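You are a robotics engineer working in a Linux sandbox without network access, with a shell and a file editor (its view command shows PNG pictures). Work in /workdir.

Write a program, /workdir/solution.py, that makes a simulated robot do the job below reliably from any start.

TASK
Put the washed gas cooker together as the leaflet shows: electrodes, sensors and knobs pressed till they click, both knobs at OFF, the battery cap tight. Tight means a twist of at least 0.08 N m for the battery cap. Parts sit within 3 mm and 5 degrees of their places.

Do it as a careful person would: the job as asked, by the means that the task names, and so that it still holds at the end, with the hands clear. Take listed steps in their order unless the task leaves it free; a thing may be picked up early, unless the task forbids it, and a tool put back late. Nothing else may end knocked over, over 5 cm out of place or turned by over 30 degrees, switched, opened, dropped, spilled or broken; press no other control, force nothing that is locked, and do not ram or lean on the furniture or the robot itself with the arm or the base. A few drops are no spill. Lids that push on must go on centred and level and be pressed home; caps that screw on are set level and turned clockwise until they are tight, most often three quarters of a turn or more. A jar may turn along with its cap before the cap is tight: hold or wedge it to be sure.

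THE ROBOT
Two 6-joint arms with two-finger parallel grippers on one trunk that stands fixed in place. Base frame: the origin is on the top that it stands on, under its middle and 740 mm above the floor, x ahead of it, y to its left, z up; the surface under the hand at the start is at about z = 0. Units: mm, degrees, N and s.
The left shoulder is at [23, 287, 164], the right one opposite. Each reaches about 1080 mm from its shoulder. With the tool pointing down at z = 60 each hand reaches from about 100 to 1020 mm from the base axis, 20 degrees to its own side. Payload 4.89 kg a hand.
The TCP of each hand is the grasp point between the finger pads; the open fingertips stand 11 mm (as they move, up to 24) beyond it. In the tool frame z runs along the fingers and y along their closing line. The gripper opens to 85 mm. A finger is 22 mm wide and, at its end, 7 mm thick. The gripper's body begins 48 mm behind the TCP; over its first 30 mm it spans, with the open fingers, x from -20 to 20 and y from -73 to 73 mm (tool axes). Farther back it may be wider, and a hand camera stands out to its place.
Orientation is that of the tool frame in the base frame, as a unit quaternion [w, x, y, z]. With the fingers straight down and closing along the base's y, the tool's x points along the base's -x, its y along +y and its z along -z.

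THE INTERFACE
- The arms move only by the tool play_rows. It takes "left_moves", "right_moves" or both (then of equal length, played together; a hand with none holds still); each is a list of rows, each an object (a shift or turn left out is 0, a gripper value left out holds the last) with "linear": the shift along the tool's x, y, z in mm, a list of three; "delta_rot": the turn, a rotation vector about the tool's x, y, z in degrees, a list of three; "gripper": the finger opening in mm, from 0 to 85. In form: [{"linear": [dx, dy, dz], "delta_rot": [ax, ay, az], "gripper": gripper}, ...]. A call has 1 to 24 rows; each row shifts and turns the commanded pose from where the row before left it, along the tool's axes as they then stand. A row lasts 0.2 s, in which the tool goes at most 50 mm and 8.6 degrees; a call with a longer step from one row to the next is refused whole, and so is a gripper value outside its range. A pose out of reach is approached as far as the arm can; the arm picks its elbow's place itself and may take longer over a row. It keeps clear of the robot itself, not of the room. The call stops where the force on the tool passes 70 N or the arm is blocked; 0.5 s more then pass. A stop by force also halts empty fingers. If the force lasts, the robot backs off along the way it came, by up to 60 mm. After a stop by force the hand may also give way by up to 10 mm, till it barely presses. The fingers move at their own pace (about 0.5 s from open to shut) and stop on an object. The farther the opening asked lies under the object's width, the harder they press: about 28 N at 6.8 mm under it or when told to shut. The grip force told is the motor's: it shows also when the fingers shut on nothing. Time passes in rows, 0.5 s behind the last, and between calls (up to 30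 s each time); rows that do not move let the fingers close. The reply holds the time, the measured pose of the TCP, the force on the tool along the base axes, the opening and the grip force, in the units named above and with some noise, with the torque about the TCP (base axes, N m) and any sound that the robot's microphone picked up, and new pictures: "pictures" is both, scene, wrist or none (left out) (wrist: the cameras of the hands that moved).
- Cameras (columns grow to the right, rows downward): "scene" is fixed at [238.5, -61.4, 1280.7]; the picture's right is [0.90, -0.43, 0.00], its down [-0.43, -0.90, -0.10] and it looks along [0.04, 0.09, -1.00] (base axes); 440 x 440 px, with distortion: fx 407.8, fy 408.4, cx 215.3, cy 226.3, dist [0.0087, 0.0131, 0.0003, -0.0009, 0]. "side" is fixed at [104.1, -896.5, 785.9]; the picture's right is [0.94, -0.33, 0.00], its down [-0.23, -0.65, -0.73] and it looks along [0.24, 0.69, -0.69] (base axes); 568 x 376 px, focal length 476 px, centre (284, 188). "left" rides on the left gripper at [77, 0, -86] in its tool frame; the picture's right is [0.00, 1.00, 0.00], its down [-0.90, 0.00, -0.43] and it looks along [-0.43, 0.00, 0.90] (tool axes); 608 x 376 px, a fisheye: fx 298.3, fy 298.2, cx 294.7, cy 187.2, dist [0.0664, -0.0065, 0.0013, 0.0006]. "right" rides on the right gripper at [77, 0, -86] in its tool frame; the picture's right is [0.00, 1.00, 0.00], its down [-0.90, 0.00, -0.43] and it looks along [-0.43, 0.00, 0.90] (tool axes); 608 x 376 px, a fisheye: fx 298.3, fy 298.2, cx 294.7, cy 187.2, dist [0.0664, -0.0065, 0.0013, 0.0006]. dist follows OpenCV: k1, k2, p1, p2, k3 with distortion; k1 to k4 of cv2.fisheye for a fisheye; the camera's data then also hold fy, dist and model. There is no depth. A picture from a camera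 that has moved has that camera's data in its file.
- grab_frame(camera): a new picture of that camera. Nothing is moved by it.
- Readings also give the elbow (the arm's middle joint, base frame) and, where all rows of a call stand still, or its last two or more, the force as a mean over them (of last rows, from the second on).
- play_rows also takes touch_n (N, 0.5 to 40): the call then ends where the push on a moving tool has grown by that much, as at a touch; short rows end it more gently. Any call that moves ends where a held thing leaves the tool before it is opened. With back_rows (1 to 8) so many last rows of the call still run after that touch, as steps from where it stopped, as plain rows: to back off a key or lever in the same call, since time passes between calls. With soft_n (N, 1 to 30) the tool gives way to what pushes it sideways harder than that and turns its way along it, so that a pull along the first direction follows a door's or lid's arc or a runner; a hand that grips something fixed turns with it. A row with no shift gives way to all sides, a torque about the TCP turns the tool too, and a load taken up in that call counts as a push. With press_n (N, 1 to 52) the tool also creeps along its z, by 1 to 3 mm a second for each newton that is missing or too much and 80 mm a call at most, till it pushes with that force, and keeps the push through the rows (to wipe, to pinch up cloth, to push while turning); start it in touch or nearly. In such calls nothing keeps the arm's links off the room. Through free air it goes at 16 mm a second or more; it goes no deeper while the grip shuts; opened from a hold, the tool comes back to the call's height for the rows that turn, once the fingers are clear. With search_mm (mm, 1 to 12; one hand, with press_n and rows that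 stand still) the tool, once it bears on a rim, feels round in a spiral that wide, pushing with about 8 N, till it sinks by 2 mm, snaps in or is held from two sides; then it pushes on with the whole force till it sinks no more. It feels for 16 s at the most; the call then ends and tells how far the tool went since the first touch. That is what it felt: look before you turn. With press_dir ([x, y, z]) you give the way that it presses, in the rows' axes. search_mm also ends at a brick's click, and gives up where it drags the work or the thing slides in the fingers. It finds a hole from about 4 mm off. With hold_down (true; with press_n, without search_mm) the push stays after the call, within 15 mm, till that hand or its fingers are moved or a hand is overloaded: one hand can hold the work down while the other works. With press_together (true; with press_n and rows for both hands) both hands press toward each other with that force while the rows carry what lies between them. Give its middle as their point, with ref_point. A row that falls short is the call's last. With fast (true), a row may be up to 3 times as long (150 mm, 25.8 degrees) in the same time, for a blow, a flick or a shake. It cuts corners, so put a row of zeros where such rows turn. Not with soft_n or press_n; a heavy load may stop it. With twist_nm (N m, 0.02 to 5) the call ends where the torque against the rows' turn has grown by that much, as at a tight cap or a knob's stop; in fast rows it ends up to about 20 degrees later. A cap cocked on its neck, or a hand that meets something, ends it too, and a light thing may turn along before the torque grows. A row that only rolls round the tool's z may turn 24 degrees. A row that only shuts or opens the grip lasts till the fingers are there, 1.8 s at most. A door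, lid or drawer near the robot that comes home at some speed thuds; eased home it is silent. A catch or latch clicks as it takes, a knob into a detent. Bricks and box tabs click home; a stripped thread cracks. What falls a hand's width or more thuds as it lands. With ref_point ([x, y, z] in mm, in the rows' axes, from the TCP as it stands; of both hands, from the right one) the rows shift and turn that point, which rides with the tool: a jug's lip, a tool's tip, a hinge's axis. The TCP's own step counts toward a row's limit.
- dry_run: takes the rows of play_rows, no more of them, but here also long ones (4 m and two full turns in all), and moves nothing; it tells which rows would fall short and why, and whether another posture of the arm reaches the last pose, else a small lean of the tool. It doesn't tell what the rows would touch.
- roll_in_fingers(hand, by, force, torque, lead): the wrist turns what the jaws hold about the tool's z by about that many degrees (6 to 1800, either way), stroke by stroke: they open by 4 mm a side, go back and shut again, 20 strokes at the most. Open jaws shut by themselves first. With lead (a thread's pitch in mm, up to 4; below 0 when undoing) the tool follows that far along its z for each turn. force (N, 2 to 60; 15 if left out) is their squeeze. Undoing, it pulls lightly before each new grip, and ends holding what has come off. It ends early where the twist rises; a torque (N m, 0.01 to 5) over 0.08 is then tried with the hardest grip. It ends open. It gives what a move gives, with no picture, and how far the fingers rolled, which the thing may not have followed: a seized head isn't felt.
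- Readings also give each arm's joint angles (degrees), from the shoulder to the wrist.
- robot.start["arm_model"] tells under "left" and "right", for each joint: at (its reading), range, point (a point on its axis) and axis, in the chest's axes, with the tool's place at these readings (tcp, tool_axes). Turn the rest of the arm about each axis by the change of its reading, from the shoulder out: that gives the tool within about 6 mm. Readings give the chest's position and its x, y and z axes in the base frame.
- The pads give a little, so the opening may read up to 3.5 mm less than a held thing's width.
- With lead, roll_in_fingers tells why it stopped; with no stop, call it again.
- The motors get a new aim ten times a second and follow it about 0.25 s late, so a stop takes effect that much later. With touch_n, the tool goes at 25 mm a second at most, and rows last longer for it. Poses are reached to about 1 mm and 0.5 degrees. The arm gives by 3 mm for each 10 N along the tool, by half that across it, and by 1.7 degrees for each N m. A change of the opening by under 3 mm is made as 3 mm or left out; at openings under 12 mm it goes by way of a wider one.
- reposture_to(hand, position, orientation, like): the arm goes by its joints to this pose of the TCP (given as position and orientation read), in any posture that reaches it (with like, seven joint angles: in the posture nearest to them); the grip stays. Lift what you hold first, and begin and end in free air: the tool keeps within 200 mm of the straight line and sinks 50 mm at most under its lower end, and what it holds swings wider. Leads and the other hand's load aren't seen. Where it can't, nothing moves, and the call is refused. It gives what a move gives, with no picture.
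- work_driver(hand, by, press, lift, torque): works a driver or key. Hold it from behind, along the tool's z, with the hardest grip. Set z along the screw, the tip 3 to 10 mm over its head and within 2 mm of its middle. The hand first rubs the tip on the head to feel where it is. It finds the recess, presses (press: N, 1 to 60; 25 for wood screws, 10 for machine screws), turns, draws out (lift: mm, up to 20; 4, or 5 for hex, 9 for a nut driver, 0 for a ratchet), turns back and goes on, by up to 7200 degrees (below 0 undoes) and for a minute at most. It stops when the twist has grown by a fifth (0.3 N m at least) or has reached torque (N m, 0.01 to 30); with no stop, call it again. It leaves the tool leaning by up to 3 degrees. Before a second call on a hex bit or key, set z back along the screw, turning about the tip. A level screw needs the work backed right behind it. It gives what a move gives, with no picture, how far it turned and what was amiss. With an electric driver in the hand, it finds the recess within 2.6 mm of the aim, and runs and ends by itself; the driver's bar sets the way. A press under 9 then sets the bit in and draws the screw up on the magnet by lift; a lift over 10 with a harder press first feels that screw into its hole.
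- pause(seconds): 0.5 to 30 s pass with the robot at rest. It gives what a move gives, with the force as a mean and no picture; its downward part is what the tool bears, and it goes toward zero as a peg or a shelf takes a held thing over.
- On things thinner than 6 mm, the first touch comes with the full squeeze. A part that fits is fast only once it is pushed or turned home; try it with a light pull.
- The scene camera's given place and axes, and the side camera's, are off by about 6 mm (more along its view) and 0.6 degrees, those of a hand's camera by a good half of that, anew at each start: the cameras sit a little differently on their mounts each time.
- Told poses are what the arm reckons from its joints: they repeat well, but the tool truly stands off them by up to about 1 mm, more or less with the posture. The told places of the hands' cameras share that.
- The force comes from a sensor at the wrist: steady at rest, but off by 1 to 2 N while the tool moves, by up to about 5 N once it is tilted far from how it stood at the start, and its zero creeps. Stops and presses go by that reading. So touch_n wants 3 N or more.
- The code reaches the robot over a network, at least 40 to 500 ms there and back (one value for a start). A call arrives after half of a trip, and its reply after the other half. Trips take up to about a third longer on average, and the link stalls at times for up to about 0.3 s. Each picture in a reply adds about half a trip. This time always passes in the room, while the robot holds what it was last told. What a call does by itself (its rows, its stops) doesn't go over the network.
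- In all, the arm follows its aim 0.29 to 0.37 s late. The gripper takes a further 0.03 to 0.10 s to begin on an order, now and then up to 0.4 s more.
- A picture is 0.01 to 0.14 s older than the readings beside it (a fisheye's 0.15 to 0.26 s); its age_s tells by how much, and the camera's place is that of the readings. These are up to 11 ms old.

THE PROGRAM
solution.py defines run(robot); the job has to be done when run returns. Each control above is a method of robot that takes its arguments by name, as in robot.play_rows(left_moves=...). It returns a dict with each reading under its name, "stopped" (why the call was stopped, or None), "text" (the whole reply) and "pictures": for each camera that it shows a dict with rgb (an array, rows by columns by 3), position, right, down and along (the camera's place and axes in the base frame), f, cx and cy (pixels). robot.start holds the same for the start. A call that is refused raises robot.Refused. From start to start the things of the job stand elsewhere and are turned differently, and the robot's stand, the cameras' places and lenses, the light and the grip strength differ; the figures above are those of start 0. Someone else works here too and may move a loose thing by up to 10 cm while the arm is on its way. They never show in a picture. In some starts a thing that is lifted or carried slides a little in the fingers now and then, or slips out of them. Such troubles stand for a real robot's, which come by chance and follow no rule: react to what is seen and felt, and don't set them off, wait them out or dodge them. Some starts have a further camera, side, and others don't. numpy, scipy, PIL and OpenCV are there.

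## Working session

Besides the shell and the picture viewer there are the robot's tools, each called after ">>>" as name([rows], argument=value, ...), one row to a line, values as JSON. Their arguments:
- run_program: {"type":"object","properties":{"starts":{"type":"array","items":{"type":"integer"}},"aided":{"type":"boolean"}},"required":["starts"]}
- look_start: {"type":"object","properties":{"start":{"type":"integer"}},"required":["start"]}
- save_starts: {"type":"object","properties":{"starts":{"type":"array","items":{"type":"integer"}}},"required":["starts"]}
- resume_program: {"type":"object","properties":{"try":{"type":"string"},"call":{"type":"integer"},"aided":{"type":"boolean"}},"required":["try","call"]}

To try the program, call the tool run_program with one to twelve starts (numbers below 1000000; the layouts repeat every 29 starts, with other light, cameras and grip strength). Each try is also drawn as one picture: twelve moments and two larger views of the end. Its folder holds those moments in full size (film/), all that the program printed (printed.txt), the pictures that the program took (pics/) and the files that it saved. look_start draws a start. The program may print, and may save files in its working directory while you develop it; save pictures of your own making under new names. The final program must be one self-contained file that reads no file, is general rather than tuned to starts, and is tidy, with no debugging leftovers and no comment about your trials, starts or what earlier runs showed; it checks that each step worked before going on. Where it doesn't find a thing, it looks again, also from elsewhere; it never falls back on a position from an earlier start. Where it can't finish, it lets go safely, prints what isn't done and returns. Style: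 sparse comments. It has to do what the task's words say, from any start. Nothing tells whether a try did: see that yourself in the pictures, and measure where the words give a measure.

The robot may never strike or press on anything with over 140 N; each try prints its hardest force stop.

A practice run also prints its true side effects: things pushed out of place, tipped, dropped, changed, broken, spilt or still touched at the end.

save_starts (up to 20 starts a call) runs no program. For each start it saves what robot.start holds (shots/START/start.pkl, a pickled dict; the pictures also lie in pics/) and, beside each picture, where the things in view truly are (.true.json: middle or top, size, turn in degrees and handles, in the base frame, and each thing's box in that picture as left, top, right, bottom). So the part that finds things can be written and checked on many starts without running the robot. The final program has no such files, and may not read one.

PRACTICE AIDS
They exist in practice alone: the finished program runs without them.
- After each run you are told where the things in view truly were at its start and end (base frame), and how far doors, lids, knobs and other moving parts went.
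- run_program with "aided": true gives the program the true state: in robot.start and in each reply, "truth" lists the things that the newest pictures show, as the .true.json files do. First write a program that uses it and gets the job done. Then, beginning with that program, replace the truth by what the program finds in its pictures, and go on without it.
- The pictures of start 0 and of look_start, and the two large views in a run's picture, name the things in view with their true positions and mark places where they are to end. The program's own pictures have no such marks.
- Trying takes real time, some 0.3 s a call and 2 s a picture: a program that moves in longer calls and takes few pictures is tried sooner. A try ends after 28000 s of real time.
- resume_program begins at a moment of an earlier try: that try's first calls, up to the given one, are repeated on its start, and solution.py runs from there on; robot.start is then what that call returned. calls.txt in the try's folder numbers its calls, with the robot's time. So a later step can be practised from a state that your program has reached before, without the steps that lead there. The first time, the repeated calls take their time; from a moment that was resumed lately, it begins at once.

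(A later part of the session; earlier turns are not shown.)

>>> run_program(starts=[116,117,118,120,122,133,135,137,139,141,143,144])

```text
start 116: the program ran to its end; ended at 1584 s after 441 calls; force stops 0; side effects: none; picture: runs/025_start116/film.png
truly, at the start (base frame, mm): gas cooker body middle [455.0, 11.0, 43.0], turned -91.0 degrees; large spill ring middle [190.0, 294.0, 8.0], turned 101.0 degrees; large burner head middle [272.0, -484.0, 10.0], turned 13.0 degrees; large flame ring middle [40.0, 190.0, 6.0], turned -7.0 degrees; large burner cap middle [525.0, -531.0, 7.0], turned -2.0 degrees; pan support middle [500.0, 354.0, 30.0], turned -168.0 degrees; knob bezel middle [140.0, -5.0, 4.0], turned -41.0 degrees; small spill ring middle [362.0, -335.0, 8.0], turned -120.0 degrees; small burner head middle [307.0, 470.0, 10.0], turned 83.0 degrees; small flame ring middle [193.0, -415.0, 6.0], turned -15.0 degrees; small burner cap middle [450.0, 529.0, 7.0], turned -156.0 degrees; pan support middle [580.0, -331.0, 30.0], turned 13.0 degrees; knob bezel middle [241.0, -215.0, 4.0], turned 176.0 degrees; ignition battery middle [244.0, 0.0, 29.0], turned -90.0 degrees; white spark electrode middle [257.0, 154.0, 5.0], turned 135.0 degrees; copper flame sensor middle [289.0, -123.0, 5.0], turned -90.0 degrees
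truly, at the end (base frame, mm): gas cooker body middle [455.0, 11.0, 43.0], turned -91.0 degrees; large spill ring middle [488.0, 113.0, 70.0], turned 26.0 degrees; large burner head middle [488.0, 114.0, 78.0], turned 162.0 degrees; large flame ring middle [488.0, 114.0, 89.0], turned 52.0 degrees; large burner cap middle [489.0, 114.0, 96.0], turned 63.0 degrees; pan support middle [488.0, 114.0, 92.0], turned 179.0 degrees; knob bezel middle [365.0, 115.0, 66.0], turned -28.0 degrees; small spill ring middle [485.0, -93.0, 70.0], turned -61.0 degrees; small burner head middle [484.0, -93.0, 78.0], turned 36.0 degrees; small flame ring middle [484.0, -93.0, 89.0], turned -32.0 degrees; small burner cap middle [484.0, -94.0, 96.0], turned -98.0 degrees; pan support middle [484.0, -93.0, 92.0], turned 89.0 degrees; knob bezel middle [361.0, -91.0, 66.0], turned -110.0 degrees; ignition battery middle [363.0, 12.0, 57.0], turned -76.0 degrees; white spark electrode middle [516.0, 140.0, 86.0], turned 104.0 degrees; gas knob middle [365.0, 115.0, 83.0], turned -91.0 degrees
seated 20 retries 13 drops 0 5 skipped []

start 117: the program ran to its end; ended at 2133 s after 512 calls; force stops 0; side effects: none; picture: runs/025_start117/film.png
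truly, at the start (base frame, mm): gas cooker body middle [441.0, 10.0, 43.0], turned -86.0 degrees; large spill ring middle [372.0, 371.0, 8.0], turned 163.0 degrees; large burner head middle [179.0, -376.0, 10.0], turned 129.0 degrees; large flame ring middle [530.0, 527.0, 6.0], turned 67.0 degrees; large burner cap middle [403.0, -495.0, 7.0], turned -134.0 degrees; pan support middle [599.0, 359.0, 30.0], turned -97.0 degrees; knob bezel middle [23.0, 176.0, 4.0], turned 126.0 degrees; small spill ring middle [362.0, -357.0, 8.0], turned -79.0 degrees; small burner head middle [223.0, 441.0, 10.0], turned -81.0 degrees; small flame ring middle [256.0, -495.0, 6.0], turned -99.0 degrees; small burner cap middle [222.0, 505.0, 7.0], turned 89.0 degrees; pan support middle [584.0, -335.0, 30.0], turned 109.0 degrees; knob bezel middle [35.0, -140.0, 4.0], turned -132.0 degrees; ignition battery middle [139.0, -19.0, 25.0], turned -154.0 degrees; white spark electrode middle [241.0, 143.0, 5.0], turned -99.0 degrees; copper flame sensor middle [177.0, -10.0, 5.0], turned -131.0 degrees
truly, at the end (base frame, mm): gas cooker body middle [441.0, 10.0, 43.0], turned -86.0 degrees; large spill ring middle [464.0, 114.0, 70.0], turned 14.0 degrees; large burner head middle [464.0, 115.0, 78.0], turned -61.0 degrees; large flame ring middle [464.0, 115.0, 89.0], turned 11.0 degrees; large burner cap middle [465.0, 115.0, 96.0], turned -70.0 degrees; pan support middle [465.0, 114.0, 92.0], turned -86.0 degrees; knob bezel middle [357.0, -100.0, 66.0], turned -169.0 degrees; small spill ring middle [479.0, -90.0, 70.0], turned -45.0 degrees; small burner head middle [480.0, -91.0, 78.0], turned 148.0 degrees; small flame ring middle [480.0, -91.0, 89.0], turned -142.0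 degrees; small burner cap middle [480.0, -91.0, 96.0], turned 65.0 degrees; pan support middle [479.0, -92.0, 92.0], turned 94.0 degrees; knob bezel middle [342.0, 105.0, 66.0], turned -142.0 degrees; ignition battery middle [350.0, 3.0, 57.0], turned -138.0 degrees; white spark electrode middle [500.0, -67.0, 86.0], turned -82.0 degrees; gas knob middle [341.0, 105.0, 83.0], turned -86.0 degrees
seated 18 retries 18 drops 4 7 skipped [16, 19]

start 118: the program ran to its end; ended at 1750 s after 488 calls; force stops 0; side effects: none; picture: runs/025_start118/film.png
truly, at the start (base frame, mm): gas cooker body middle [457.0, 194.0, 43.0], turned -88.0 degrees; large spill ring middle [207.0, 515.0, 8.0], turned -172.0 degrees; large burner head middle [404.0, -369.0, 10.0], turned -92.0 degrees; large flame ring middle [335.0, 664.0, 6.0], turned -38.0 degrees; large burner cap middle [427.0, -223.0, 7.0], turned -4.0 degrees; pan support middle [563.0, 522.0, 30.0], turned -77.0 degrees; knob bezel middle [139.0, 139.0, 4.0], turned 27.0 degrees; small spill ring middle [138.0, -191.0, 8.0], turned -28.0 degrees; small burner head middle [238.0, 733.0, 10.0], turned -121.0 degrees; small flame ring middle [159.0, -56.0, 6.0], turned -105.0 degrees; small burner cap middle [368.0, 541.0, 7.0], turned 46.0 degrees; pan support middle [580.0, -131.0, 30.0], turned -97.0 degrees; knob bezel middle [264.0, -310.0, 4.0], turned 175.0 degrees; ignition battery middle [219.0, 318.0, 25.0], turned -161.0 degrees; white spark electrode middle [180.0, 297.0, 5.0], turned 78.0 degrees; copper flame sensor middle [141.0, 247.0, 5.0], turned -8.0 degrees
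truly, at the end (base frame, mm): gas cooker body middle [457.0, 194.0, 43.0], turned -88.0 degrees; large spill ring middle [485.0, 297.0, 70.0], turned 39.0 degrees; large burner head middle [485.0, 298.0, 78.0], turned 75.0 degrees; large flame ring middle [485.0, 298.0, 89.0], turned -103.0 degrees; large burner cap middle [485.0, 297.0, 96.0], turned 46.0 degrees; pan support middle [485.0, 298.0, 92.0], turned -88.0 degrees; knob bezel middle [362.0, 293.0, 66.0], turned 74.0 degrees; small spill ring middle [491.0, 92.0, 70.0], turned -101.0 degrees; small burner head middle [491.0, 91.0, 78.0], turned 166.0 degrees; small flame ring middle [492.0, 91.0, 89.0], turned -43.0 degrees; small burner cap middle [492.0, 91.0, 96.0], turned 3.0 degrees; pan support middle [491.0, 91.0, 92.0], turned -88.0 degrees; knob bezel middle [369.0, 88.0, 66.0], turned -78.0 degrees; ignition battery middle [365.0, 190.0, 57.0], turned 65.0 degrees; white spark electrode middle [512.0, 326.0, 86.0], turned 92.0 degrees; copper flame sensor middle [515.0, 70.0, 86.0], turned -17.0 degrees
seated 18 retries 15 drops 4 4 skipped [16, 19]

start 120: the program ran to its end; ended at 1578 s after 413 calls; force stops 0; side effects: none; picture: runs/025_start120/film.png
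truly, at the start (base frame, mm): gas cooker body middle [445.0, 8.0, 43.0], turned -89.0 degrees; large spill ring middle [337.0, 326.0, 8.0], turned -92.0 degrees; large burner head middle [386.0, -500.0, 10.0], turned 110.0 degrees; large flame ring middle [692.0, 282.0, 6.0], turned -177.0 degrees; large burner cap middle [601.0, -515.0, 7.0], turned -72.0 degrees; pan support middle [532.0, 442.0, 30.0], turned 75.0 degrees; knob bezel middle [202.0, 420.0, 4.0], turned -119.0 degrees; small spill ring middle [354.0, -343.0, 8.0], turned -9.0 degrees; small burner head middle [120.0, 264.0, 10.0], turned 124.0 degrees; small flame ring middle [190.0, -435.0, 6.0], turned -143.0 degrees; small burner cap middle [363.0, 440.0, 7.0], turned 167.0 degrees; pan support middle [586.0, -344.0, 30.0], turned -160.0 degrees; knob bezel middle [90.0, -255.0, 4.0], turned -110.0 degrees; ignition battery middle [185.0, -149.0, 25.0], turned 68.0 degrees; white spark electrode middle [212.0, 111.0, 5.0], turned -149.0 degrees; copper flame sensor middle [227.0, -169.0, 5.0], turned -21.0 degrees
truly, at the end (base frame, mm): gas cooker body middle [444.0, 8.0, 43.0], turned -89.0 degrees; large spill ring middle [474.0, 111.0, 70.0], turned 180.0 degrees; large burner head middle [615.0, -117.0, 26.0], turned 49.0 degrees; large flame ring middle [692.0, 282.0, 6.0], turned -177.0 degrees; large burner cap middle [601.0, -515.0, 7.0], turned -72.0 degrees; pan support middle [478.0, -95.0, 92.0], turned 91.0 degrees; knob bezel middle [350.0, 108.0, 66.0], turned 48.0 degrees; small spill ring middle [479.0, -95.0, 70.0], turned 53.0 degrees; small burner head middle [478.0, -94.0, 78.0], turned -166.0 degrees; small flame ring middle [479.0, -94.0, 89.0], turned -37.0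 degrees; small burner cap middle [479.0, -94.0, 96.0], turned -161.0 degrees; pan support middle [474.0, 112.0, 92.0], turned -178.0 degrees; knob bezel middle [356.0, -98.0, 66.0], turned 27.0 degrees; ignition battery middle [353.0, 5.0, 57.0], turned 70.0 degrees; gas knob middle [355.0, -98.0, 83.0], turned -92.0 degrees; white spark electrode middle [500.0, -72.0, 86.0], turned -132.0 degrees
seated 17 retries 13 drops 0 5 skipped [6, 8, 10]

start 122: the program ran to its end; ended at 1839 s after 500 calls; force stops 0; side effects: none; picture: runs/025_start122/film.png
truly, at the start (base frame, mm): gas cooker body middle [446.0, -100.0, 43.0], turned -90.0 degrees; large spill ring middle [117.0, 145.0, 8.0], turned -111.0 degrees; large burner head middle [420.0, -678.0, 10.0], turned -2.0 degrees; large flame ring middle [448.0, 415.0, 6.0], turned -70.0 degrees; large burner cap middle [428.0, -580.0, 7.0], turned 72.0 degrees; pan support middle [568.0, 251.0, 30.0], turned -115.0 degrees; knob bezel middle [290.0, 253.0, 4.0], turned 117.0 degrees; small spill ring middle [235.0, -484.0, 8.0], turned 140.0 degrees; small burner head middle [161.0, 313.0, 10.0], turned 75.0 degrees; small flame ring middle [133.0, -619.0, 6.0], turned -7.0 degrees; small burner cap middle [416.0, 202.0, 7.0], turned 93.0 degrees; pan support middle [615.0, -470.0, 30.0], turned 158.0 degrees; knob bezel middle [393.0, -467.0, 4.0], turned 166.0 degrees; ignition battery middle [192.0, -146.0, 25.0], turned 174.0 degrees; white spark electrode middle [109.0, -68.0, 5.0], turned -65.0 degrees; copper flame sensor middle [95.0, -135.0, 5.0], turned 144.0 degrees
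truly, at the end (base frame, mm): gas cooker body middle [446.0, -100.0, 43.0], turned -90.0 degrees; large spill ring middle [478.0, 4.0, 70.0], turned 159.0 degrees; large burner head middle [477.0, 3.0, 78.0], turned 73.0 degrees; large flame ring middle [478.0, 3.0, 89.0], turned 5.0 degrees; large burner cap middle [478.0, 3.0, 96.0], turned 118.0 degrees; pan support middle [477.0, -203.0, 92.0], turned -180.0 degrees; knob bezel middle [354.0, -203.0, 66.0], turned 72.0 degrees; small spill ring middle [477.0, -203.0, 70.0], turned 80.0 degrees; small burner head middle [478.0, -203.0, 78.0], turned -74.0 degrees; small flame ring middle [478.0, -203.0, 89.0], turned 88.0 degrees; small burner cap middle [478.0, -203.0, 96.0], turned 48.0 degrees; pan support middle [478.0, 3.0, 92.0], turned -180.0 degrees; knob bezel middle [354.0, 3.0, 66.0], turned -119.0 degrees; ignition battery middle [353.0, -100.0, 57.0], turned 45.0 degrees; white spark electrode middle [499.0, -181.0, 86.0], turned -4.0 degrees; copper flame sensor middle [499.0, -225.0, 86.0], turned -49.0 degrees
seated 18 retries 14 drops 1 4 skipped [16, 19]

start 133: the program ran to its end; ended at 1381 s after 405 calls; force stops 0; side effects: none; picture: runs/025_start133/film.png
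truly, at the start (base frame, mm): gas cooker body middle [446.0, 200.0, 43.0], turned -90.0 degrees; large spill ring middle [228.0, 530.0, 8.0], turned 6.0 degrees; large burner head middle [227.0, -336.0, 10.0], turned 159.0 degrees; large flame ring middle [335.0, 729.0, 6.0], turned 89.0 degrees; large burner cap middle [282.0, -200.0, 7.0], turned -76.0 degrees; pan support middle [589.0, 534.0, 30.0], turned -112.0 degrees; knob bezel middle [245.0, 388.0, 4.0], turned 17.0 degrees; small spill ring middle [423.0, -167.0, 8.0], turned -71.0 degrees; small burner head middle [178.0, 687.0, 10.0], turned 91.0 degrees; small flame ring middle [128.0, -72.0, 6.0], turned 152.0 degrees; small burner cap middle [426.0, 567.0, 7.0], turned -174.0 degrees; pan support middle [615.0, -160.0, 30.0], turned 92.0 degrees; knob bezel middle [253.0, -106.0, 4.0], turned -40.0 degrees; ignition battery middle [285.0, 230.0, 25.0], turned 24.0 degrees; white spark electrode middle [213.0, 318.0, 5.0], turned 57.0 degrees; copper flame sensor middle [180.0, 161.0, 5.0], turned 37.0 degrees
truly, at the end (base frame, mm): gas cooker body middle [446.0, 200.0, 43.0], turned -90.0 degrees; large spill ring middle [476.0, 302.0, 70.0], turned -99.0 degrees; large burner head middle [476.0, 303.0, 78.0], turned -7.0 degrees; large flame ring middle [476.0, 303.0, 89.0], turned 30.0 degrees; large burner cap middle [476.0, 304.0, 96.0], turned -16.0 degrees; pan support middle [478.0, 303.0, 92.0], turned 180.0 degrees; knob bezel middle [354.0, 97.0, 66.0], turned 17.0 degrees; small spill ring middle [477.0, 96.0, 70.0], turned -55.0 degrees; small burner head middle [477.0, 97.0, 78.0], turned 1.0 degrees; small flame ring middle [477.0, 97.0, 89.0], turned -81.0 degrees; small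 burner cap middle [478.0, 97.0, 96.0], turned 141.0 degrees; pan support middle [476.0, 97.0, 92.0], turned 90.0 degrees; knob bezel middle [354.0, 303.0, 66.0], turned 20.0 degrees; ignition battery middle [354.0, 200.0, 57.0], turned 10.0 degrees; white spark electrode middle [504.0, 330.0, 86.0], turned 97.0 degrees; copper flame sensor middle [504.0, 276.0, 86.0], turned 79.0 degrees
seated 20 retries 9 drops 0 3 skipped []

start 135: the program ran to its end; ended at 2621 s after 628 calls; force stops 0; side effects: none; picture: runs/025_start135/film.png
truly, at the start (base frame, mm): gas cooker body middle [444.0, -3.0, 43.0], turned -89.0 degrees; large spill ring middle [350.0, 315.0, 8.0], turned -164.0 degrees; large burner head middle [350.0, -521.0, 10.0], turned 32.0 degrees; large flame ring middle [197.0, 443.0, 6.0], turned -2.0 degrees; large burner cap middle [477.0, -418.0, 7.0], turned 19.0 degrees; pan support middle [632.0, 318.0, 30.0], turned -168.0 degrees; knob bezel middle [184.0, 227.0, 4.0], turned 22.0 degrees; small spill ring middle [319.0, -342.0, 8.0], turned -93.0 degrees; small burner head middle [313.0, 460.0, 10.0], turned -96.0 degrees; small flame ring middle [195.0, -281.0, 6.0], turned -156.0 degrees; small burner cap middle [548.0, 480.0, 7.0], turned 81.0 degrees; pan support middle [666.0, -351.0, 30.0], turned -94.0 degrees; knob bezel middle [116.0, 36.0, 4.0], turned -33.0 degrees; ignition battery middle [258.0, -128.0, 25.0], turned 168.0 degrees; white spark electrode middle [278.0, 35.0, 5.0], turned 94.0 degrees; copper flame sensor middle [184.0, -46.0, 5.0], turned 73.0 degrees
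truly, at the end (base frame, mm): gas cooker body middle [444.0, -2.0, 43.0], turned -89.0 degrees; large spill ring middle [472.0, 102.0, 70.0], turned -162.0 degrees; large burner head middle [473.0, 101.0, 78.0], turned 129.0 degrees; large flame ring middle [473.0, 101.0, 89.0], turned 77.0 degrees; large burner cap middle [477.0, -418.0, 7.0], turned 20.0 degrees; pan support middle [473.0, 101.0, 92.0], turned -179.0 degrees; knob bezel middle [355.0, -108.0, 66.0], turned -140.0 degrees; small spill ring middle [478.0, -106.0, 70.0], turned -17.0 degrees; small burner head middle [612.0, 125.0, 19.0], turned -65.0 degrees; small flame ring middle [195.0, -281.0, 6.0], turned -156.0 degrees; small burner cap middle [548.0, 480.0, 7.0], turned 81.0 degrees; pan support middle [478.0, -105.0, 92.0], turned -89.0 degrees; knob bezel middle [350.0, 99.0, 66.0], turned -21.0 degrees; ignition battery middle [353.0, -5.0, 57.0], turned -176.0 degrees; white spark electrode middle [500.0, 129.0, 87.0], turned 12.0 degrees; gas knob middle [350.0, 98.0, 83.0], turned -89.0 degrees
TIME UP at 19 battery cap
seated 15 retries 21 drops 3 9 skipped [7, 9, 10, 11]

start 137: the program ran to its end; ended at 1448 s after 400 calls; force stops 0; side effects: none; picture: runs/025_start137/film.png
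truly, at the start (base frame, mm): gas cooker body middle [446.0, 100.0, 43.0], turned -90.0 degrees; large spill ring middle [393.0, 474.0, 8.0], turned -78.0 degrees; large burner head middle [193.0, -98.0, 10.0], turned 158.0 degrees; large flame ring middle [257.0, 485.0, 6.0], turned 167.0 degrees; large burner cap middle [188.0, -263.0, 7.0], turned -100.0 degrees; pan support middle [572.0, 447.0, 30.0], turned 100.0 degrees; knob bezel middle [190.0, 369.0, 4.0], turned 43.0 degrees; small spill ring middle [365.0, -210.0, 8.0], turned -162.0 degrees; small burner head middle [279.0, 620.0, 10.0], turned 11.0 degrees; small flame ring middle [408.0, -427.0, 6.0], turned 172.0 degrees; small burner cap middle [441.0, 609.0, 7.0], turned -117.0 degrees; pan support middle [540.0, -218.0, 30.0], turned -94.0 degrees; knob bezel middle [117.0, 80.0, 4.0], turned -35.0 degrees; ignition battery middle [203.0, 11.0, 25.0], turned 6.0 degrees; white spark electrode middle [227.0, 152.0, 4.0], turned 125.0 degrees; copper flame sensor middle [198.0, 68.0, 5.0], turned 22.0 degrees
truly, at the end (base frame, mm): gas cooker body middle [446.0, 100.0, 43.0], turned -90.0 degrees; large spill ring middle [477.0, 204.0, 70.0], turned -138.0 degrees; large burner head middle [477.0, 203.0, 78.0], turned -145.0 degrees; large flame ring middle [477.0, 203.0, 89.0], turned 122.0 degrees; large burner cap middle [478.0, 203.0, 96.0], turned -131.0 degrees; pan support middle [478.0, 203.0, 92.0], turned 90.0 degrees; knob bezel middle [354.0, -3.0, 66.0], turned -62.0 degrees; small spill ring middle [477.0, -3.0, 70.0], turned 141.0 degrees; small burner head middle [477.0, -4.0, 78.0], turned -64.0 degrees; small flame ring middle [477.0, -3.0, 89.0], turned 67.0 degrees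; small burner cap middle [478.0, -3.0, 96.0], turned -162.0 degrees; pan support middle [477.0, -2.0, 92.0], turned -90.0 degrees; knob bezel middle [354.0, 203.0, 66.0], turned 40.0 degrees; ignition battery middle [354.0, 100.0, 57.0], turned 36.0 degrees; white spark electrode middle [499.0, 19.0, 86.0], turned 111.0 degrees; copper flame sensor middle [504.0, 176.0, 86.0], turned 65.0 degrees
seated 20 retries 11 drops 0 4 skipped []

start 139: the program ran to its end; ended at 2088 s after 551 calls; force stops 0; side effects: none; picture: runs/025_start139/film.png
truly, at the start (base frame, mm): gas cooker body middle [453.0, 14.0, 43.0], turned -92.0 degrees; large spill ring middle [222.0, 356.0, 8.0], turned 170.0 degrees; large burner head middle [244.0, -453.0, 10.0], turned -5.0 degrees; large flame ring middle [446.0, 339.0, 6.0], turned 179.0 degrees; large burner cap middle [403.0, -534.0, 7.0], turned -84.0 degrees; pan support middle [589.0, 402.0, 30.0], turned -169.0 degrees; knob bezel middle [152.0, 122.0, 4.0], turned 153.0 degrees; small spill ring middle [360.0, -298.0, 8.0], turned -68.0 degrees; small burner head middle [286.0, 537.0, 10.0], turned 132.0 degrees; small flame ring middle [238.0, -237.0, 6.0], turned 50.0 degrees; small burner cap middle [358.0, 471.0, 7.0], turned -176.0 degrees; pan support middle [608.0, -356.0, 30.0], turned -102.0 degrees; knob bezel middle [144.0, -283.0, 4.0], turned 4.0 degrees; ignition battery middle [133.0, 8.0, 25.0], turned -36.0 degrees; white spark electrode middle [149.0, 143.0, 13.0], turned 66.0 degrees; copper flame sensor middle [272.0, -19.0, 5.0], turned 63.0 degrees
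truly, at the end (base frame, mm): gas cooker body middle [458.0, 23.0, 43.0], turned -91.0 degrees; large spill ring middle [492.0, 125.0, 70.0], turned 63.0 degrees; large burner head middle [491.0, 126.0, 78.0], turned 128.0 degrees; large flame ring middle [491.0, 126.0, 89.0], turned 163.0 degrees; large burner cap middle [492.0, 126.0, 96.0], turned 95.0 degrees; pan support middle [492.0, 126.0, 92.0], turned 179.0 degrees; knob bezel middle [369.0, 129.0, 66.0], turned 136.0 degrees; small spill ring middle [487.0, -79.0, 70.0], turned -118.0 degrees; small burner head middle [487.0, -81.0, 78.0], turned 86.0 degrees; small flame ring middle [487.0, -81.0, 89.0], turned 33.0 degrees; small burner cap middle [487.0, -81.0, 96.0], turned 152.0 degrees; pan support middle [487.0, -80.0, 92.0], turned -92.0 degrees; knob bezel middle [363.0, -78.0, 66.0], turned 106.0 degrees; ignition battery middle [366.0, 25.0, 57.0], turned -12.0 degrees; white spark electrode middle [551.0, -70.0, 66.0], turned 146.0 degrees; copper flame sensor middle [508.0, -103.0, 87.0], turned -101.0 degrees
seated 18 retries 24 drops 1 10 skipped [16, 19]

start 141: the program ran to its end; ended at 1672 s after 412 calls; force stops 0; side effects: none; picture: runs/025_start141/film.png
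truly, at the start (base frame, mm): gas cooker body middle [449.0, -45.0, 43.0], turned -89.0 degrees; large spill ring middle [339.0, 291.0, 8.0], turned -105.0 degrees; large burner head middle [311.0, -528.0, 10.0], turned -161.0 degrees; large flame ring middle [254.0, 439.0, 6.0], turned 178.0 degrees; large burner cap middle [416.0, -514.0, 7.0], turned -90.0 degrees; pan support middle [598.0, 302.0, 30.0], turned 158.0 degrees; knob bezel middle [64.0, 263.0, 4.0], turned -136.0 degrees; small spill ring middle [344.0, -372.0, 8.0], turned -15.0 degrees; small burner head middle [123.0, 173.0, 10.0], turned 103.0 degrees; small flame ring middle [224.0, -446.0, 6.0], turned -68.0 degrees; small burner cap middle [371.0, 432.0, 7.0], turned 123.0 degrees; pan support middle [589.0, -403.0, 30.0], turned -43.0 degrees; knob bezel middle [98.0, -191.0, 4.0], turned 94.0 degrees; ignition battery middle [285.0, -23.0, 25.0], turned -75.0 degrees; white spark electrode middle [173.0, -27.0, 5.0], turned 106.0 degrees; copper flame sensor middle [155.0, -69.0, 5.0], turned -158.0 degrees
truly, at the end (base frame, mm): gas cooker body middle [449.0, -45.0, 43.0], turned -89.0 degrees; large spill ring middle [480.0, 58.0, 70.0], turned -179.0 degrees; large burner head middle [479.0, 58.0, 78.0], turned -175.0 degrees; large flame ring middle [479.0, 59.0, 89.0], turned -155.0 degrees; large burner cap middle [479.0, 58.0, 96.0], turned -63.0 degrees; pan support middle [481.0, -148.0, 92.0], turned 90.0 degrees; knob bezel middle [595.0, 62.0, 15.0], turned -144.0 degrees; small spill ring middle [482.0, -148.0, 70.0], turned -29.0 degrees; small burner head middle [481.0, -148.0, 78.0], turned 148.0 degrees; small flame ring middle [482.0, -148.0, 89.0], turned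 8.0 degrees; small burner cap middle [482.0, -148.0, 96.0], turned 154.0 degrees; pan support middle [479.0, 58.0, 92.0], turned 0.0 degrees; knob bezel middle [355.0, 57.0, 66.0], turned 81.0 degrees; copper flame sensor middle [506.0, 31.0, 86.0], turned -65.0 degrees; gas knob middle [356.0, 57.0, 83.0], turned -88.0 degrees; white spark electrode middle [506.0, 85.0, 86.0], turned 63.0 degrees
seated 18 retries 5 drops 0 3 skipped [15, 18]

start 143: the program ran to its end; ended at 2536 s after 719 calls; force stops 0; side effects: none; picture: runs/025_start143/film.png
truly, at the start (base frame, mm): gas cooker body middle [449.0, 213.0, 43.0], turned -91.0 degrees; large spill ring middle [377.0, 529.0, 8.0], turned -75.0 degrees; large burner head middle [141.0, -259.0, 10.0], turned -140.0 degrees; large flame ring middle [295.0, 715.0, 6.0], turned 51.0 degrees; large burner cap middle [402.0, -232.0, 7.0], turned 69.0 degrees; pan support middle [601.0, 628.0, 30.0], turned -94.0 degrees; knob bezel middle [120.0, 534.0, 4.0], turned -163.0 degrees; small spill ring middle [323.0, -100.0, 8.0], turned -72.0 degrees; small burner head middle [54.0, 237.0, 10.0], turned -118.0 degrees; small flame ring middle [303.0, -339.0, 6.0], turned 88.0 degrees; small burner cap middle [468.0, 680.0, 7.0], turned 11.0 degrees; pan support middle [569.0, -110.0, 30.0], turned 173.0 degrees; knob bezel middle [197.0, -151.0, 4.0], turned -136.0 degrees; ignition battery middle [275.0, 278.0, 25.0], turned -58.0 degrees; white spark electrode middle [213.0, 325.0, 5.0], turned -74.0 degrees; copper flame sensor middle [169.0, 171.0, 5.0], turned 75.0 degrees
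truly, at the end (base frame, mm): gas cooker body middle [465.0, 234.0, 43.0], turned -88.0 degrees; large spill ring middle [491.0, 338.0, 70.0], turned 172.0 degrees; large burner head middle [492.0, 338.0, 78.0], turned -32.0 degrees; large flame ring middle [493.0, 338.0, 89.0], turned -17.0 degrees; large burner cap middle [493.0, 339.0, 96.0], turned 119.0 degrees; pan support middle [492.0, 338.0, 92.0], turned -88.0 degrees; knob bezel middle [120.0, 534.0, 4.0], turned -163.0 degrees; small spill ring middle [553.0, 172.0, 73.0], turned -30.0 degrees; small burner head middle [456.0, -76.0, 10.0], turned -126.0 degrees; small flame ring middle [303.0, -339.0, 6.0], turned 88.0 degrees; small burner cap middle [468.0, 680.0, 7.0], turned 11.0 degrees; pan support middle [569.0, -110.0, 30.0], turned 173.0 degrees; knob bezel middle [197.0, -151.0, 4.0], turned -136.0 degrees; ignition battery middle [275.0, 278.0, 25.0], turned -58.0 degrees; white spark electrode middle [518.0, 367.0, 86.0], turned 29.0 degrees; copper flame sensor middle [520.0, 312.0, 86.0], turned 87.0 degrees
TIME UP at 12 pan support
seated 8 retries 26 drops 2 10 skipped [5, 7, 9, 11]

start 144: the program ran to its end; ended at 1892 s after 505 calls; force stops 0; side effects: none; picture: runs/025_start144/film.png
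truly, at the start (base frame, mm): gas cooker body middle [448.0, -81.0, 43.0], turned -92.0 degrees; large spill ring middle [318.0, 257.0, 8.0], turned -75.0 degrees; large burner head middle [272.0, -471.0, 10.0], turned -101.0 degrees; large flame ring middle [522.0, 224.0, 6.0], turned 146.0 degrees; large burner cap middle [380.0, -538.0, 7.0], turned -42.0 degrees; pan support middle [507.0, 381.0, 30.0], turned -98.0 degrees; knob bezel middle [193.0, 181.0, 4.0], turned 1.0 degrees; small spill ring middle [402.0, -392.0, 8.0], turned 92.0 degrees; small burner head middle [126.0, 285.0, 10.0], turned -93.0 degrees; small flame ring middle [399.0, -629.0, 6.0], turned 88.0 degrees; small burner cap middle [333.0, 454.0, 7.0], turned 160.0 degrees; pan support middle [622.0, -464.0, 30.0], turned -60.0 degrees; knob bezel middle [190.0, -409.0, 4.0], turned 99.0 degrees; ignition battery middle [141.0, -133.0, 25.0], turned -54.0 degrees; white spark electrode middle [260.0, 75.0, 5.0], turned 59.0 degrees; copper flame sensor middle [239.0, -139.0, 26.0], turned -89.0 degrees
truly, at the end (base frame, mm): gas cooker body middle [448.0, -81.0, 43.0], turned -92.0 degrees; large spill ring middle [482.0, 20.0, 70.0], turned -84.0 degrees; large burner head middle [482.0, 21.0, 78.0], turned -73.0 degrees; large flame ring middle [482.0, 21.0, 89.0], turned 144.0 degrees; large burner cap middle [483.0, 21.0, 96.0], turned 1.0 degrees; pan support middle [476.0, -186.0, 92.0], turned 178.0 degrees; knob bezel middle [360.0, 26.0, 66.0], turned -47.0 degrees; small spill ring middle [475.0, -184.0, 70.0], turned 106.0 degrees; small burner head middle [476.0, -185.0, 78.0], turned 166.0 degrees; small flame ring middle [476.0, -184.0, 89.0], turned 101.0 degrees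; small burner cap middle [476.0, -185.0, 96.0], turned 124.0 degrees; pan support middle [482.0, 21.0, 92.0], turned -2.0 degrees; knob bezel middle [353.0, -180.0, 66.0], turned -79.0 degrees; ignition battery middle [356.0, -77.0, 57.0], turned -81.0 degrees; white spark electrode middle [498.0, -163.0, 86.0], turned 65.0 degrees; copper flame sensor middle [509.0, -7.0, 87.0], turned 147.0 degrees
seated 20 retries 17 drops 1 8 skipped []
```

```bash
cd /workdir; python3 dev/story.py '025*' | cut -c1-420; grep -h inspect runs/025*/debug.txt
```

```text
##### 025_start116
0 senso #30: Sr INJ | ex(258,-26,22 t90 0.63) Sr sd | Dr ok
1 senso #72: Sr sd | Dr INJ | ex(485,-71,72 t90 0.75) Sr ex(481,-63,72 t90 0.53) <it is not in the hand> | Sr sd | Dr ok
8 ring #233: Dl look0.41 ok
9 ring #244: Dr ok ex(484,-93,89 t0 0.45) COMB(484,-93,89 t0 0.58)
10 cap #266: Dr INJ | ex(541,-515,7 t0 0.81) Dr ok
17 knob #360: Dl | Dl INJ | ex(233,129,12 t0 0.71) Dl ok
19 cap #402: Dr INJ | ex(363,12,78 t0 0.88) Dr ok
##### 025_start117
0 senso #33: Dl DROP | ex(177,-10,4 t90 0.64) Dl DROP | ex(191,-2,4 t90 0.66) Dl pr-10. seen0.69 ok pushT
1 senso #81: Sl sd | Dr <stop> | Dr ok
2 elect #106: Sl INJ | ex(128,108,4 t90 0.68) Sl sd | Dl INJ | ex(196,61,4 t90 0.71) Dl ok
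3 elect #159: Sl INJ | ex(212,116,4 t90 0.72) Dr srch <it is not in the hand> | Sl sd | Dl seen0.6 ok pushT
4 ring #217: Dl DROP | ex(430,249,42 t45 0.56) Sl/t45 INJ | ex(356,307,7 t0 0.74) Dl DROP | ex(355,307,7 t0 0.72) Dl ok ex(464,114,69 t0 0.6)
6 head #278: Dr INJ | ex(463,114,78 t0 0.56)
13 suppo #367: Dr pr6.5 sp2.5 ok ex(479,-92,65 t0 0.77)
14 bezel #385: Dr INJ | ex(341,105,66 t0 0.55)
16 batte #411: Dl INJ | ex(349,4,57 t0 0.18) COMB(352,4,57 t6 0.24) COMB(287,108,29 t134 0.2) COMB COMB(122,-255,26 t8 0.1) COMB(58,-16,26 t5 0.24) ex(526,119,124 t144 0.28) COMB(532,120,95 t0 0.3) ex(505,-105,128 t8 0.24) COMB(533,-96,112 t69 0.18) <it had to be sought> SKIP
18 knob #497: Dr | Dr ok <battery, battery cap.>
##### 025_start118
0 senso #32: Dl pr-9.1 seen0.54 ok pushT
1 senso #55: Sl | Sl sd | Dl INJ | ex(496,37,66 t90 0.67) Sl sd | Dl pr-7. seen0.66 ok pushT
4 ring #141: Dl ok ex(485,297,69 t0 0.53)
8 ring #196: Dl INJ | ex(427,565,6 t0 0.65) Dl ok
14 bezel #276: Dl look0.38 srch | Dl look0.38 ok
16 batte #303: Dl INJ | ex(205,317,7 t90 0.79) Sl sd | Dl DROP | ex(150,194,7 t90 0.69) Dl DROP | ex(150,180,7 t90 0.66) Sl sd | Dl pr27.5 DROP sp-1.7 <slip> | DROP ex(489,158,105 t142 0.23) COMB(499,169,90 t0 0.15) COMB(485,230,97 t0 0.29) COMB COMB(570,-19,27 t124 0.14) COMB(244,202,41 t0 0.19) COMB(432,407,20 t105 0.14) COMB(568,-18,23 t142 0.15) ex(486,242,102 t143 0.2) COMB(486,231,91 t0 0.26) COMB(556,298,85 t3
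18 knob #460: Dl | Dl INJ | ex(375,144,73 t0 0.62) Dl ok <battery, battery cap.>
##### 025_start120
1 senso #45: Sr sd | Dr pr-3.3 seen0.59 ok pushT
2 elect #74: Dl INJ | ex(280,-23,4 t90 0.65) Dl ok
3 elect #106: Sl sd | Dl | Sl sd | Dl | Sl sd | Dl INJ | ex(197,-6,4 t90 0.71) Dl ok
5 ring #184: Dl ok ex(479,-94,69 t0 0.64)
6 head #199: Dl INJ | ex(567,-93,90 t90 0.18) COMB(572,-123,91 t97 0.18) COMB ex(497,118,91 t164 0.21) COMB(523,139,104 t75 0.2) COMB(561,131,90 t90 0.19) ex(333,0,92 t62 0.18) COMB(317,1,90 t90 0.14) COMB(572,-133,90 t90 0.23) <it had to be sought> SKIP
7 head #254: Dl INJ | ex(321,48,72 t0 0.69) Dl ok
18 knob #377: Dr | Dr INJ | ex(354,-97,84 t0 0.63) pushT
19 cap #398: Dr ok <large burner head, lar>
##### 025_start122
0 senso #48: Dl srch <the fingers met someth> | Sr INJ | ex(102,-83,4 t90 0.73) Sr sd | Dr ok
1 senso #100: Sr srch <it is not in the hand> | Sr INJ | ex(95,-89,4 t90 0.49) COMB(95,-89,4 t90 0.51) COMB(241,-9,7 t74 0.25) Dr ok
5 ring #206: Dr ok ex(477,-203,69 t0 0.65)
8 ring #246: Dl look0.37 srch | Dl look0.37 ok
9 ring #261: Dr INJ | ex(144,-623,6 t0 0.69) Dr ok
16 batte #360: Sr sd | Dr DROP | ex(478,-133,104 t141 0.42) COMB(486,-148,106 t90 0.26) COMB(350,-103,57 t11 0.26) COMB COMB(418,118,31 t131 0.3) COMB(534,117,26 t115 0.24) COMB(76,-329,29 t6 0.2) COMB(319,116,25 t138 0.3) ex(506,38,119 t5 0.35) COMB(538,5,107 t7 0.29) COMB(527,26,97 t45 0.3) ex(508,-219,117 t14 0.29) COMB(500,-242,97 t136 0.27) COMB(490,-218,124 t0 0.31) <it had to be sought> SKIP
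17 knob #457: Dr | Dr INJ | ex(353,4,84 t6 0.57) Dr/t6 ok
18 knob #485: Dr | Dr ok <battery, battery cap.>
##### 025_start133
  missing ['battery'] 19
2 elect #79: Sl sd | Dl INJ | ex(455,427,10 t139 0.49) COMB(456,426,4 t90 0.66) Sl sd | Dl ok
5 ring #171: Dl ok ex(477,96,69 t0 0.64)
6 head #186: Dr INJ | ex(252,-336,10 t0 0.7) Dr ok
9 ring #237: Dl INJ | ex(407,31,67 t180 0.71) Sl/t180>72 sd ex(411,-104,6 t0 0.69) | Dl ok
##### 025_start135
1 senso #44: Sl sd | Dr INJ | ex(412,-291,4 t90 0.69) Dr ok
2 elect #86: Sr | Sr | Sr sd | Dl seen0.63 ok pushT
3 elect #125: Sl INJ | ex(314,111,66 t90 0.59) Sl sd | Dl pr-6.7 seen0.7 ok pushT
7 head #204: Dl INJ | ex(490,312,10 t0 0.77) Dl INJ | ex(476,155,88 t9 0.16) COMB COMB(644,264,36 t54 0.14) COMB(283,-6,23 t47 0.15) COMB(284,-20,22 t180 0.12) COMB(626,250,22 t90 0.14) ex(504,104,86 t66 0.25) COMB(468,93,109 t90 0.23) ex(470,-111,78 t20 0.19) COMB(472,-128,90 t46 0.17) <it had to be sought> SKIP
8 ring #280: Dl pr6.6 sp6.3 pr6.3 sp5.7 DROP DROP | ex(463,125,85 t30 0.46) COMB(463,124,85 t153 0.57) Sl/t153>72 sd ex(336,295,6 t0 0.72) | Dl INJ | ex(465,126,85 t151 0.51) COMB(465,127,85 t30 0.46) COMB(557,135,71 t0 0.15) Sl/t30 sd ex(391,296,6 t0 0.68) | Dl INJ | ex(454,281,6 t0 0.68) COMB(454,281,6 t0 0.67) Dl ok
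10 cap #402: Dl DROP | ex(479,137,91 t90 0.18) COMB(463,112,103 t174 0.16) COMB ex(517,104,96 t96 0.19) COMB(483,109,101 t169 0.2) ex(491,-109,101 t0 0.15) <it had to be sought> SKIP
12 suppo #442: Dl INJ | ex(530,165,49 t41 0.32) COMB(530,169,50 t43 0.28) COMB COMB(530,168,47 t43 0.6) Sl/t43 sd ex(450,336,4 t0 0.77) | Dl ok
14 bezel #507: Dr INJ | ex(196,73,4 t0 0.66) Dr ok
15 bezel #531: Dl INJ | ex(272,76,17 t30 0.55) Sl/t30 sd ex(229,176,4 t0 0.68) | Dl ok
##### 025_start137
2 elect #82: Dl INJ | ex(351,129,66 t90 0.64) Sl sd | Dl seen0.6 ok pushT
4 ring #150: Dl ok ex(477,204,69 t0 0.61)
5 ring #165: Dl INJ | ex(412,-138,40 t49 0.55) Sl/t49 sd ex(351,-220,7 t0 0.7) | Dl ok
6 head #208: Dl INJ | ex(477,203,78 t0 0.56)
13 suppo #292: Dl INJ | ex(477,-2,65 t0 0.73)
15 bezel #318: Dl pr-4.1 ok
##### 025_start139
0 senso #30: Sr srch <it is not in the hand> | Dl ok
1 senso #58: Sl | Sl sd | Dr | Dr INJ | ex(501,-114,85 t6 0.69) pushT
2 elect #93: Dl INJ | ex(242,55,23 t90 0.71) Sl INJ | ex(223,150,4 t90 0.74) Sl sd | Dl ok
3 elect #145: Sl sd | Dl INJ | ex(506,-39,66 t90 0.6) Sl | Sl sd | Dl | Dl ok
5 ring #212: Dl INJ | ex(467,-117,76 t0 0.61) Dl DROP | ex(527,-131,73 t5 0.65) Dl/t5 <calibrated left [449.1> ok
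13 suppo #339: Dr INJ | ex(553,-180,35 t33 0.76) Sr/t33 sd ex(470,-316,3 t0 0.82) | Dr ok
15 bezel #390: Dr look0.34 srch | Dr look0.37 INJ | ex(363,-77,66 t0 0.6)
16 batte #408: Dr INJ | ex(485,-14,86 t0 0.23) COMB(477,-20,98 t42 0.28) COMB(362,27,57 t9 0.25) COMB COMB(243,179,29 t132 0.25) COMB(74,-53,36 t147 0.23) COMB(441,239,25 t90 0.25) COMB(364,244,22 t0 0.17) ex(516,143,122 t6 0.29) COMB(509,142,126 t0 0.28) COMB(560,126,104 t11 0.32) ex(539,-86,127 t147 0.41) COMB(545,-80,119 t145 0.28) COMB(546,-87,100 t135 0.33) <it had to be sought> SKIP
17 knob #490: Dr | Dr INJ | ex(369,128,84 t5 0.58) Dr/t5 ok
18 knob #522: Dr | Dr INJ | ex(282,-80,14 t6 0.71) Dr/t6 ok <battery, battery cap.>
##### 025_start141
  missing ['battery'] 23
1 senso #78: Dr seen0.61 ok pushT
5 ring #144: Dr ok ex(482,-149,69 t0 0.59)
7 head #171: Dl ok ex(481,-148,79 t0 0.58)
8 ring #188: Dl look0.06 srch | Dl ok
9 ring #204: Dl INJ | ex(390,-305,6 t0 0.66) Dl ok
10 cap #228: Dr INJ | ex(479,58,95 t0 0.48) COMB(479,59,95 t0 0.63)
15 bezel #297: Dl INJ | ex(537,107,84 t90 0.18) COMB(549,82,88 t84 0.19) COMB(558,45,84 t77 0.13) COMB COMB(421,174,30 t98 0.12) COMB(537,175,30 t82 0.14) COMB(826,269,23 t66 0.24) COMB(341,173,30 t97 0.13) ex(537,100,98 t81 0.25) COMB(571,71,88 t90 0.22) COMB(573,-30,84 t90 0.12) ex(539,-153,116 t31 0.25) COMB(526,-143,113 t56 0.23) COMB(503,-199,97 t48 0.14) <it had to be sought> SKIP
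19 cap #397: Dl ok <knob bezel, gas knob.>
##### 025_start143
0 senso #50: Dl seen0.66 ok pushT
1 senso #70: Dr pr-5.2 seen0.73 ok pushT
2 elect #96: Sl sd | Dl INJ | ex(244,116,24 t90 0.74) COMB(244,115,23 t90 0.66) Sl sd | Dl ok
3 elect #151: Sl | Sl INJ | ex(144,159,4 t90 0.67) Dl ok
4 ring #181: Dl INJ | ex(445,517,7 t0 0.68) Dl INJ | ex(498,492,7 t0 0.72) Dl ok
5 ring #217: Dl INJ | ex(467,82,77 t0 0.64) Dl DROP | ex(548,178,70 t171 0.36) COMB(549,178,69 t0 0.31) COMB ex(494,346,86 t18 0.3) COMB(495,344,82 t13 0.31) ex(546,178,69 t0 0.34) COMB(551,179,69 t180 0.33) <it had to be sought> SKIP
6 head #280: Dr INJ | ex(416,71,72 t0 0.61) Dr <calibrated right [456.> pr3.9 ok ex(492,338,78 t0 0.57)
7 head #317: Dl pr9.9 sp7.2 pr12.3 sp7.3 pr11.1 sp7.4 <it does not go home> | sd Dl pr11.7 sp4.2 pr10.1 sp5.2 pr10.1 sp5.3 <it does not go home> | sd Dl DROP | ex(423,-54,10 t0 0.76) Dl INJ | ex(473,42,72 t0 0.68) Dl pr10.7 sp4.9 pr9.8 sp4.5 pr10.1 sp5. <it does not go home> | sd Dl pr10.6 sp4.7 pr4.9 sp-1.1 ok?0.4 ex(497,130,84 t17 0.69) | Sl/t17 sd ex(431,-47,10 t0 0.78) | Dl pr11.9 sp6. pr11.4 sp6.3 pr12.1 sp5.7 <
8 ring #633: INJ sd <slip> | ex(457,-76,10 t0 0.78) Dl INJ | ex(381,649,6 t0 0.67) Dl ok
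10 cap #665: Dl pr4.5 ok ex(494,339,95 t0 0.61)
12 suppo #681: Dl INJ | ex(536,374,78 t18 0.65) Sl/t18 sd ex(590,593,4 t0 0.77) | Dl ok
##### 025_start144
0 senso #34: Dl INJ | ex(282,-134,4 t90 0.66) Sl sd | Dl ok
4 ring #131: Dr pr12.7 DROP sp2.2 <slip> | ex(547,-15,73 t8 0.52) Sr/t8 INJ | ex(561,191,14 t8 0.51) COMB(561,190,14 t8 0.51) Sr/t8 sd ex(370,240,7 t0 0.56) | Dr ok
5 ring #195: Dr pr8.4 sp1.2 ok ex(475,-183,69 t0 0.52)
7 head #224: Dl INJ | ex(440,-186,83 t15 0.73) Sl/t15 sd ex(370,-360,10 t0 0.72) | Dl ok
11 cap #296: Dr INJ | ex(555,120,68 t0 0.77) Dr ok
15 bezel #354: Dr INJ | ex(324,-321,3 t6 0.68) srch <room> | Dr ok
16 batte #381: Dr INJ | ex(248,-93,43 t0 0.62) Dr ok
17 knob #406: Dr | Dr INJ | ex(287,36,12 t0 0.73) Dr INJ | ex(360,25,84 t0 0.52) COMB(360,25,84 t5 0.53) Dr/t5 ok
  inspect pan support [0.5 0.6 0.7] 0.73 0.98 4
  inspect large spill ring [0.5 0.1 2.8] 0.48 1.0 4
  inspect large burner cap [1.  0.8 1. ] 0.71 1.0 4
  inspect pan support [-0.2 -0.3  0.5] 0.77 0.99 4
  inspect small spill ring [ 1.1 -0.4  0.8] 0.41 1.0 4
  inspect small burner cap [-0.2 -1.   0.9] 0.73 1.0 4
  inspect pan support [ 2.6 -1.2  0.6] 0.76 0.99 4
  inspect large spill ring [ 1.  -2.   1.5] 0.61 1.0 4
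  inspect large burner cap [ 0.9 -0.5  0.7] 0.7 1.0 4
  inspect pan support [-0.7 -1.1  0.7] 0.76 0.98 4
  inspect small spill ring [ 0.2 -2.   1.1] 0.56 1.0 4
  inspect small burner cap [ 1.1 -1.7  0.9] 0.73 1.0 4
  inspect pan support [0.3 0.8 0.6] 0.76 0.99 4
  inspect large spill ring [0.2 1.5 2.3] 0.55 1.0 4
  inspect large burner cap [0.5 0.6 0.6] 0.75 1.0 4
  inspect pan support [-0.2  1.4  0.7] 0.78 0.99 4
  inspect small spill ring [0.1 0.8 1.2] 0.52 1.0 4
  inspect small burner cap [0.8 0.5 0.9] 0.72 1.0 4
  inspect pan support [-0.3 -0.1  0.5] 0.71 0.98 4
  inspect large spill ring [-0.7 -0.7  2.4] 0.4 1.0 4
  inspect large burner cap [ 0.4 -0.2  0.8] 0.69 1.0 4
  inspect pan support [ 0.7 -0.9  0.7] 0.71 0.99 4
  inspect small spill ring [0.4 1.3 0.9] 0.47 1.0 4
  inspect small burner cap [ 0.7 -0.3  0.9] 0.67 1.0 4
```

```bash
cd /workdir && for r in 118 122 117 139; do echo "#### $r"; grep -v 'fallen?' runs/025_start$r/debug.txt | awk '/^== 16/{p=1} /hunt comb/{if(p)exit} p' | tail -22 | cut -c1-230; done
```

```text
#### 118
== 16 battery 5 # 363 1095.4
  plan direct left [250.  14.   7.] tilt 90 0.0 14 55 [ 39. 146. -10.] 9.4 [365. 191.  32.] 0
  look [272.8   2.2   7. ] [1.6 1.1] 0.78 [0.77 0.  ] False
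   #367 play_rows {'touch_n': 3} stopped in row 15 (left hand): the force on the tool changed by as much as was asked; the commanded pose now l 
  at [-0.2 -0.1  0.7] [1.1 1.9 1.6]
  shut [-0.2  0.   0.6] [0.7 2.6 1.8] 13.5
  lifted [ 0.6  2.6 -0.2] 13.5 50
  in hand [ 0.1  0.8 -0.1] 0.56 slid [-1.   0.5 -2.8] 0.59 13.5
  cooker [ 0.3 -0.3  0.2] [-0.01 -0.02 -0.06] 0.63 0.18
   #375 play_rows {'touch_n': 4} stopped in row 5 (left hand): the force on the tool changed by as much as was asked; the commanded pose now li 
  down [ 0.4 -0.3 36.9] [ 2.8  1.7 -0.6] 13.5 False
  pressed [ 0.  -0.8 27.5] [2.6 1.5 0.5] 13.5 False
  in hand [ 0.1 -0.5 -0. ] 0.72 slid [-0.4 -0.5 -1.2] 0.71 13.5
   #378 play_rows {'press_n': 9, 'press_dir': [-0.864187045687308, -0.003297279744210957, 0.5031598930882023], 'search_mm': 3} stopped in row 8 (left hand): the held thing left the tool; the commanded pose is now the measured one 
  searched [-5.2 -4.8 -1.7] [2.4 0.9 1.3] 0.0 False
battery: it slipped out of the fingers
== 16 battery 6 # 378 1139.8
  LOST at [365. 191.  85.]
   #379 play_rows {} stopped in row 2 (left hand): the held thing left the tool; the commanded pose is now the measured one 
  hunt examine battery [365. 191.  85.] 4 # 383 cpu 144
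  hunt verify battery [489. 158. 105.] 8 # 388 cpu 162
  hunt verify battery [478. 234. 115.] 12 # 393 cpu 173
#### 122
  lifted [-0.3 -0.7 -0.9] 13.6 50
   #370 play_rows {'touch_n': 3} stopped in row 14 (right hand): the force on the tool changed by as much as was asked; the commanded pose now  
  set down [0.1 0.3 0.2] [ 0.1 -0.7  1.3] 13.6
== 16 battery 1 # 372 1153.7
  plan direct right [150. -40.   7.] tilt 90 0.0 14 55 [-139.   80.   37.] 10.8 [ 354. -100.   32.] 0
  look [137.3 -18.3   7. ] [0.2 0.5] 0.62 [0.62 0.  ] False
   #376 play_rows {'touch_n': 3} stopped in row 15 (right hand): the force on the tool changed by as much as was asked; the commanded pose now  
  at [ 0.7 -0.7  0.4] [ 0.3 -0.5  0.3]
  shut [ 0.3 -0.9 -0.2] [1.1 0.4 1.6] 12.8
  lifted [-0.4 -0.4 -1.5] 12.8 50
  in hand [ 0.1  0.7 -0. ] 0.54 slid [-0.4  0.6 -1.2] 0.56 12.8
  cooker [-0.3 -0.1 -0.2] [-0.04  0.02  0.3 ] 0.77 0.19
   #381 play_rows {'touch_n': 4} stopped in row 13 (right hand): the force on the tool changed by as much as was asked; the commanded pose now  
  down [-0.  -0.5  1.3] [ 0.8 -3.4  3.7] 12.4 False
   #382 play_rows {'press_n': 6, 'press_dir': [-0.8660391774103869, 0.0014640527058974121, 0.49997399906396633]} stopped in row 5 (right hand): the held thing left the tool; the commanded pose is now the measured one 
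  pressed [-3.8  0.3  2.5] [ 1.4 -3.1  2.1] 0.0 False
battery: it slipped out of the fingers
== 16 battery 2 # 382 1183.6
  LOST at [ 354. -101.   58.]
  hunt examine battery [ 354. -101.   58.] 4 # 388 cpu 147
  hunt verify battery [ 478. -133.  104.] 8 # 394 cpu 165
  hunt verify battery [352. -99.  60.] 12 # 399 cpu 179
#### 117
== 16 battery 0 # 411 1604.8
  plan direct left [139. -19.  25.] tilt 0 0.0 14 55 [ 69. 166.  -0.] 7.6 [349.   2.  32.] 0
  look [139. -19.  -0.] [0.5 0. ] 0.79  False
  at [-0.4 -0.1  0.6] [-1.6 -0.2 -0.7]
  shut [-0.4 -0.1  0.4] [-1.1  0.   0.1] 14.1
  lifted [-1.5 -0.2 -1.5] 14.1 50
  INJECT row 8 of 9
battery: it slipped out of the fingers
== 16 battery 1 # 419 1623.2
  LOST at [350.   3. 121.]
  hunt examine battery [350.   3. 121.] 4 # 424 cpu 344
  hunt verify battery [349.   4.  57.] 8 # 429 cpu 363
  hunt verify battery [288. 118.  21.] 12 # 434 cpu 376
#### 139
== 16 battery 0 # 408 1357.6
  plan direct right [133.   8.  25.] tilt 0 0.0 14 55 [-47. 174.   0.] 8.0 [366.  26.  32.] 0
  look [132.1   8.2   0. ] [0.8 0. ] 0.81  False
  at [-0.4 -0.2  0.1] [-0.9 -0.6 -0.6]
  shut [-0.4 -0.2 -0.1] [-1.2 -0.6 -0.3] 14.1
  lifted [-1.1 -0.9 -1.3] 14.1 50
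  INJECT row 9 of 10
battery: it slipped out of the fingers
== 16 battery 1 # 417 1390.2
  LOST at [367.  26. 121.]
  hunt examine battery [367.  26. 121.] 4 # 422 cpu 366
  hunt verify battery [485. -14.  86.] 8 # 428 cpu 385
  hunt verify battery [366.  28.  57.] 12 # 433 cpu 398
```

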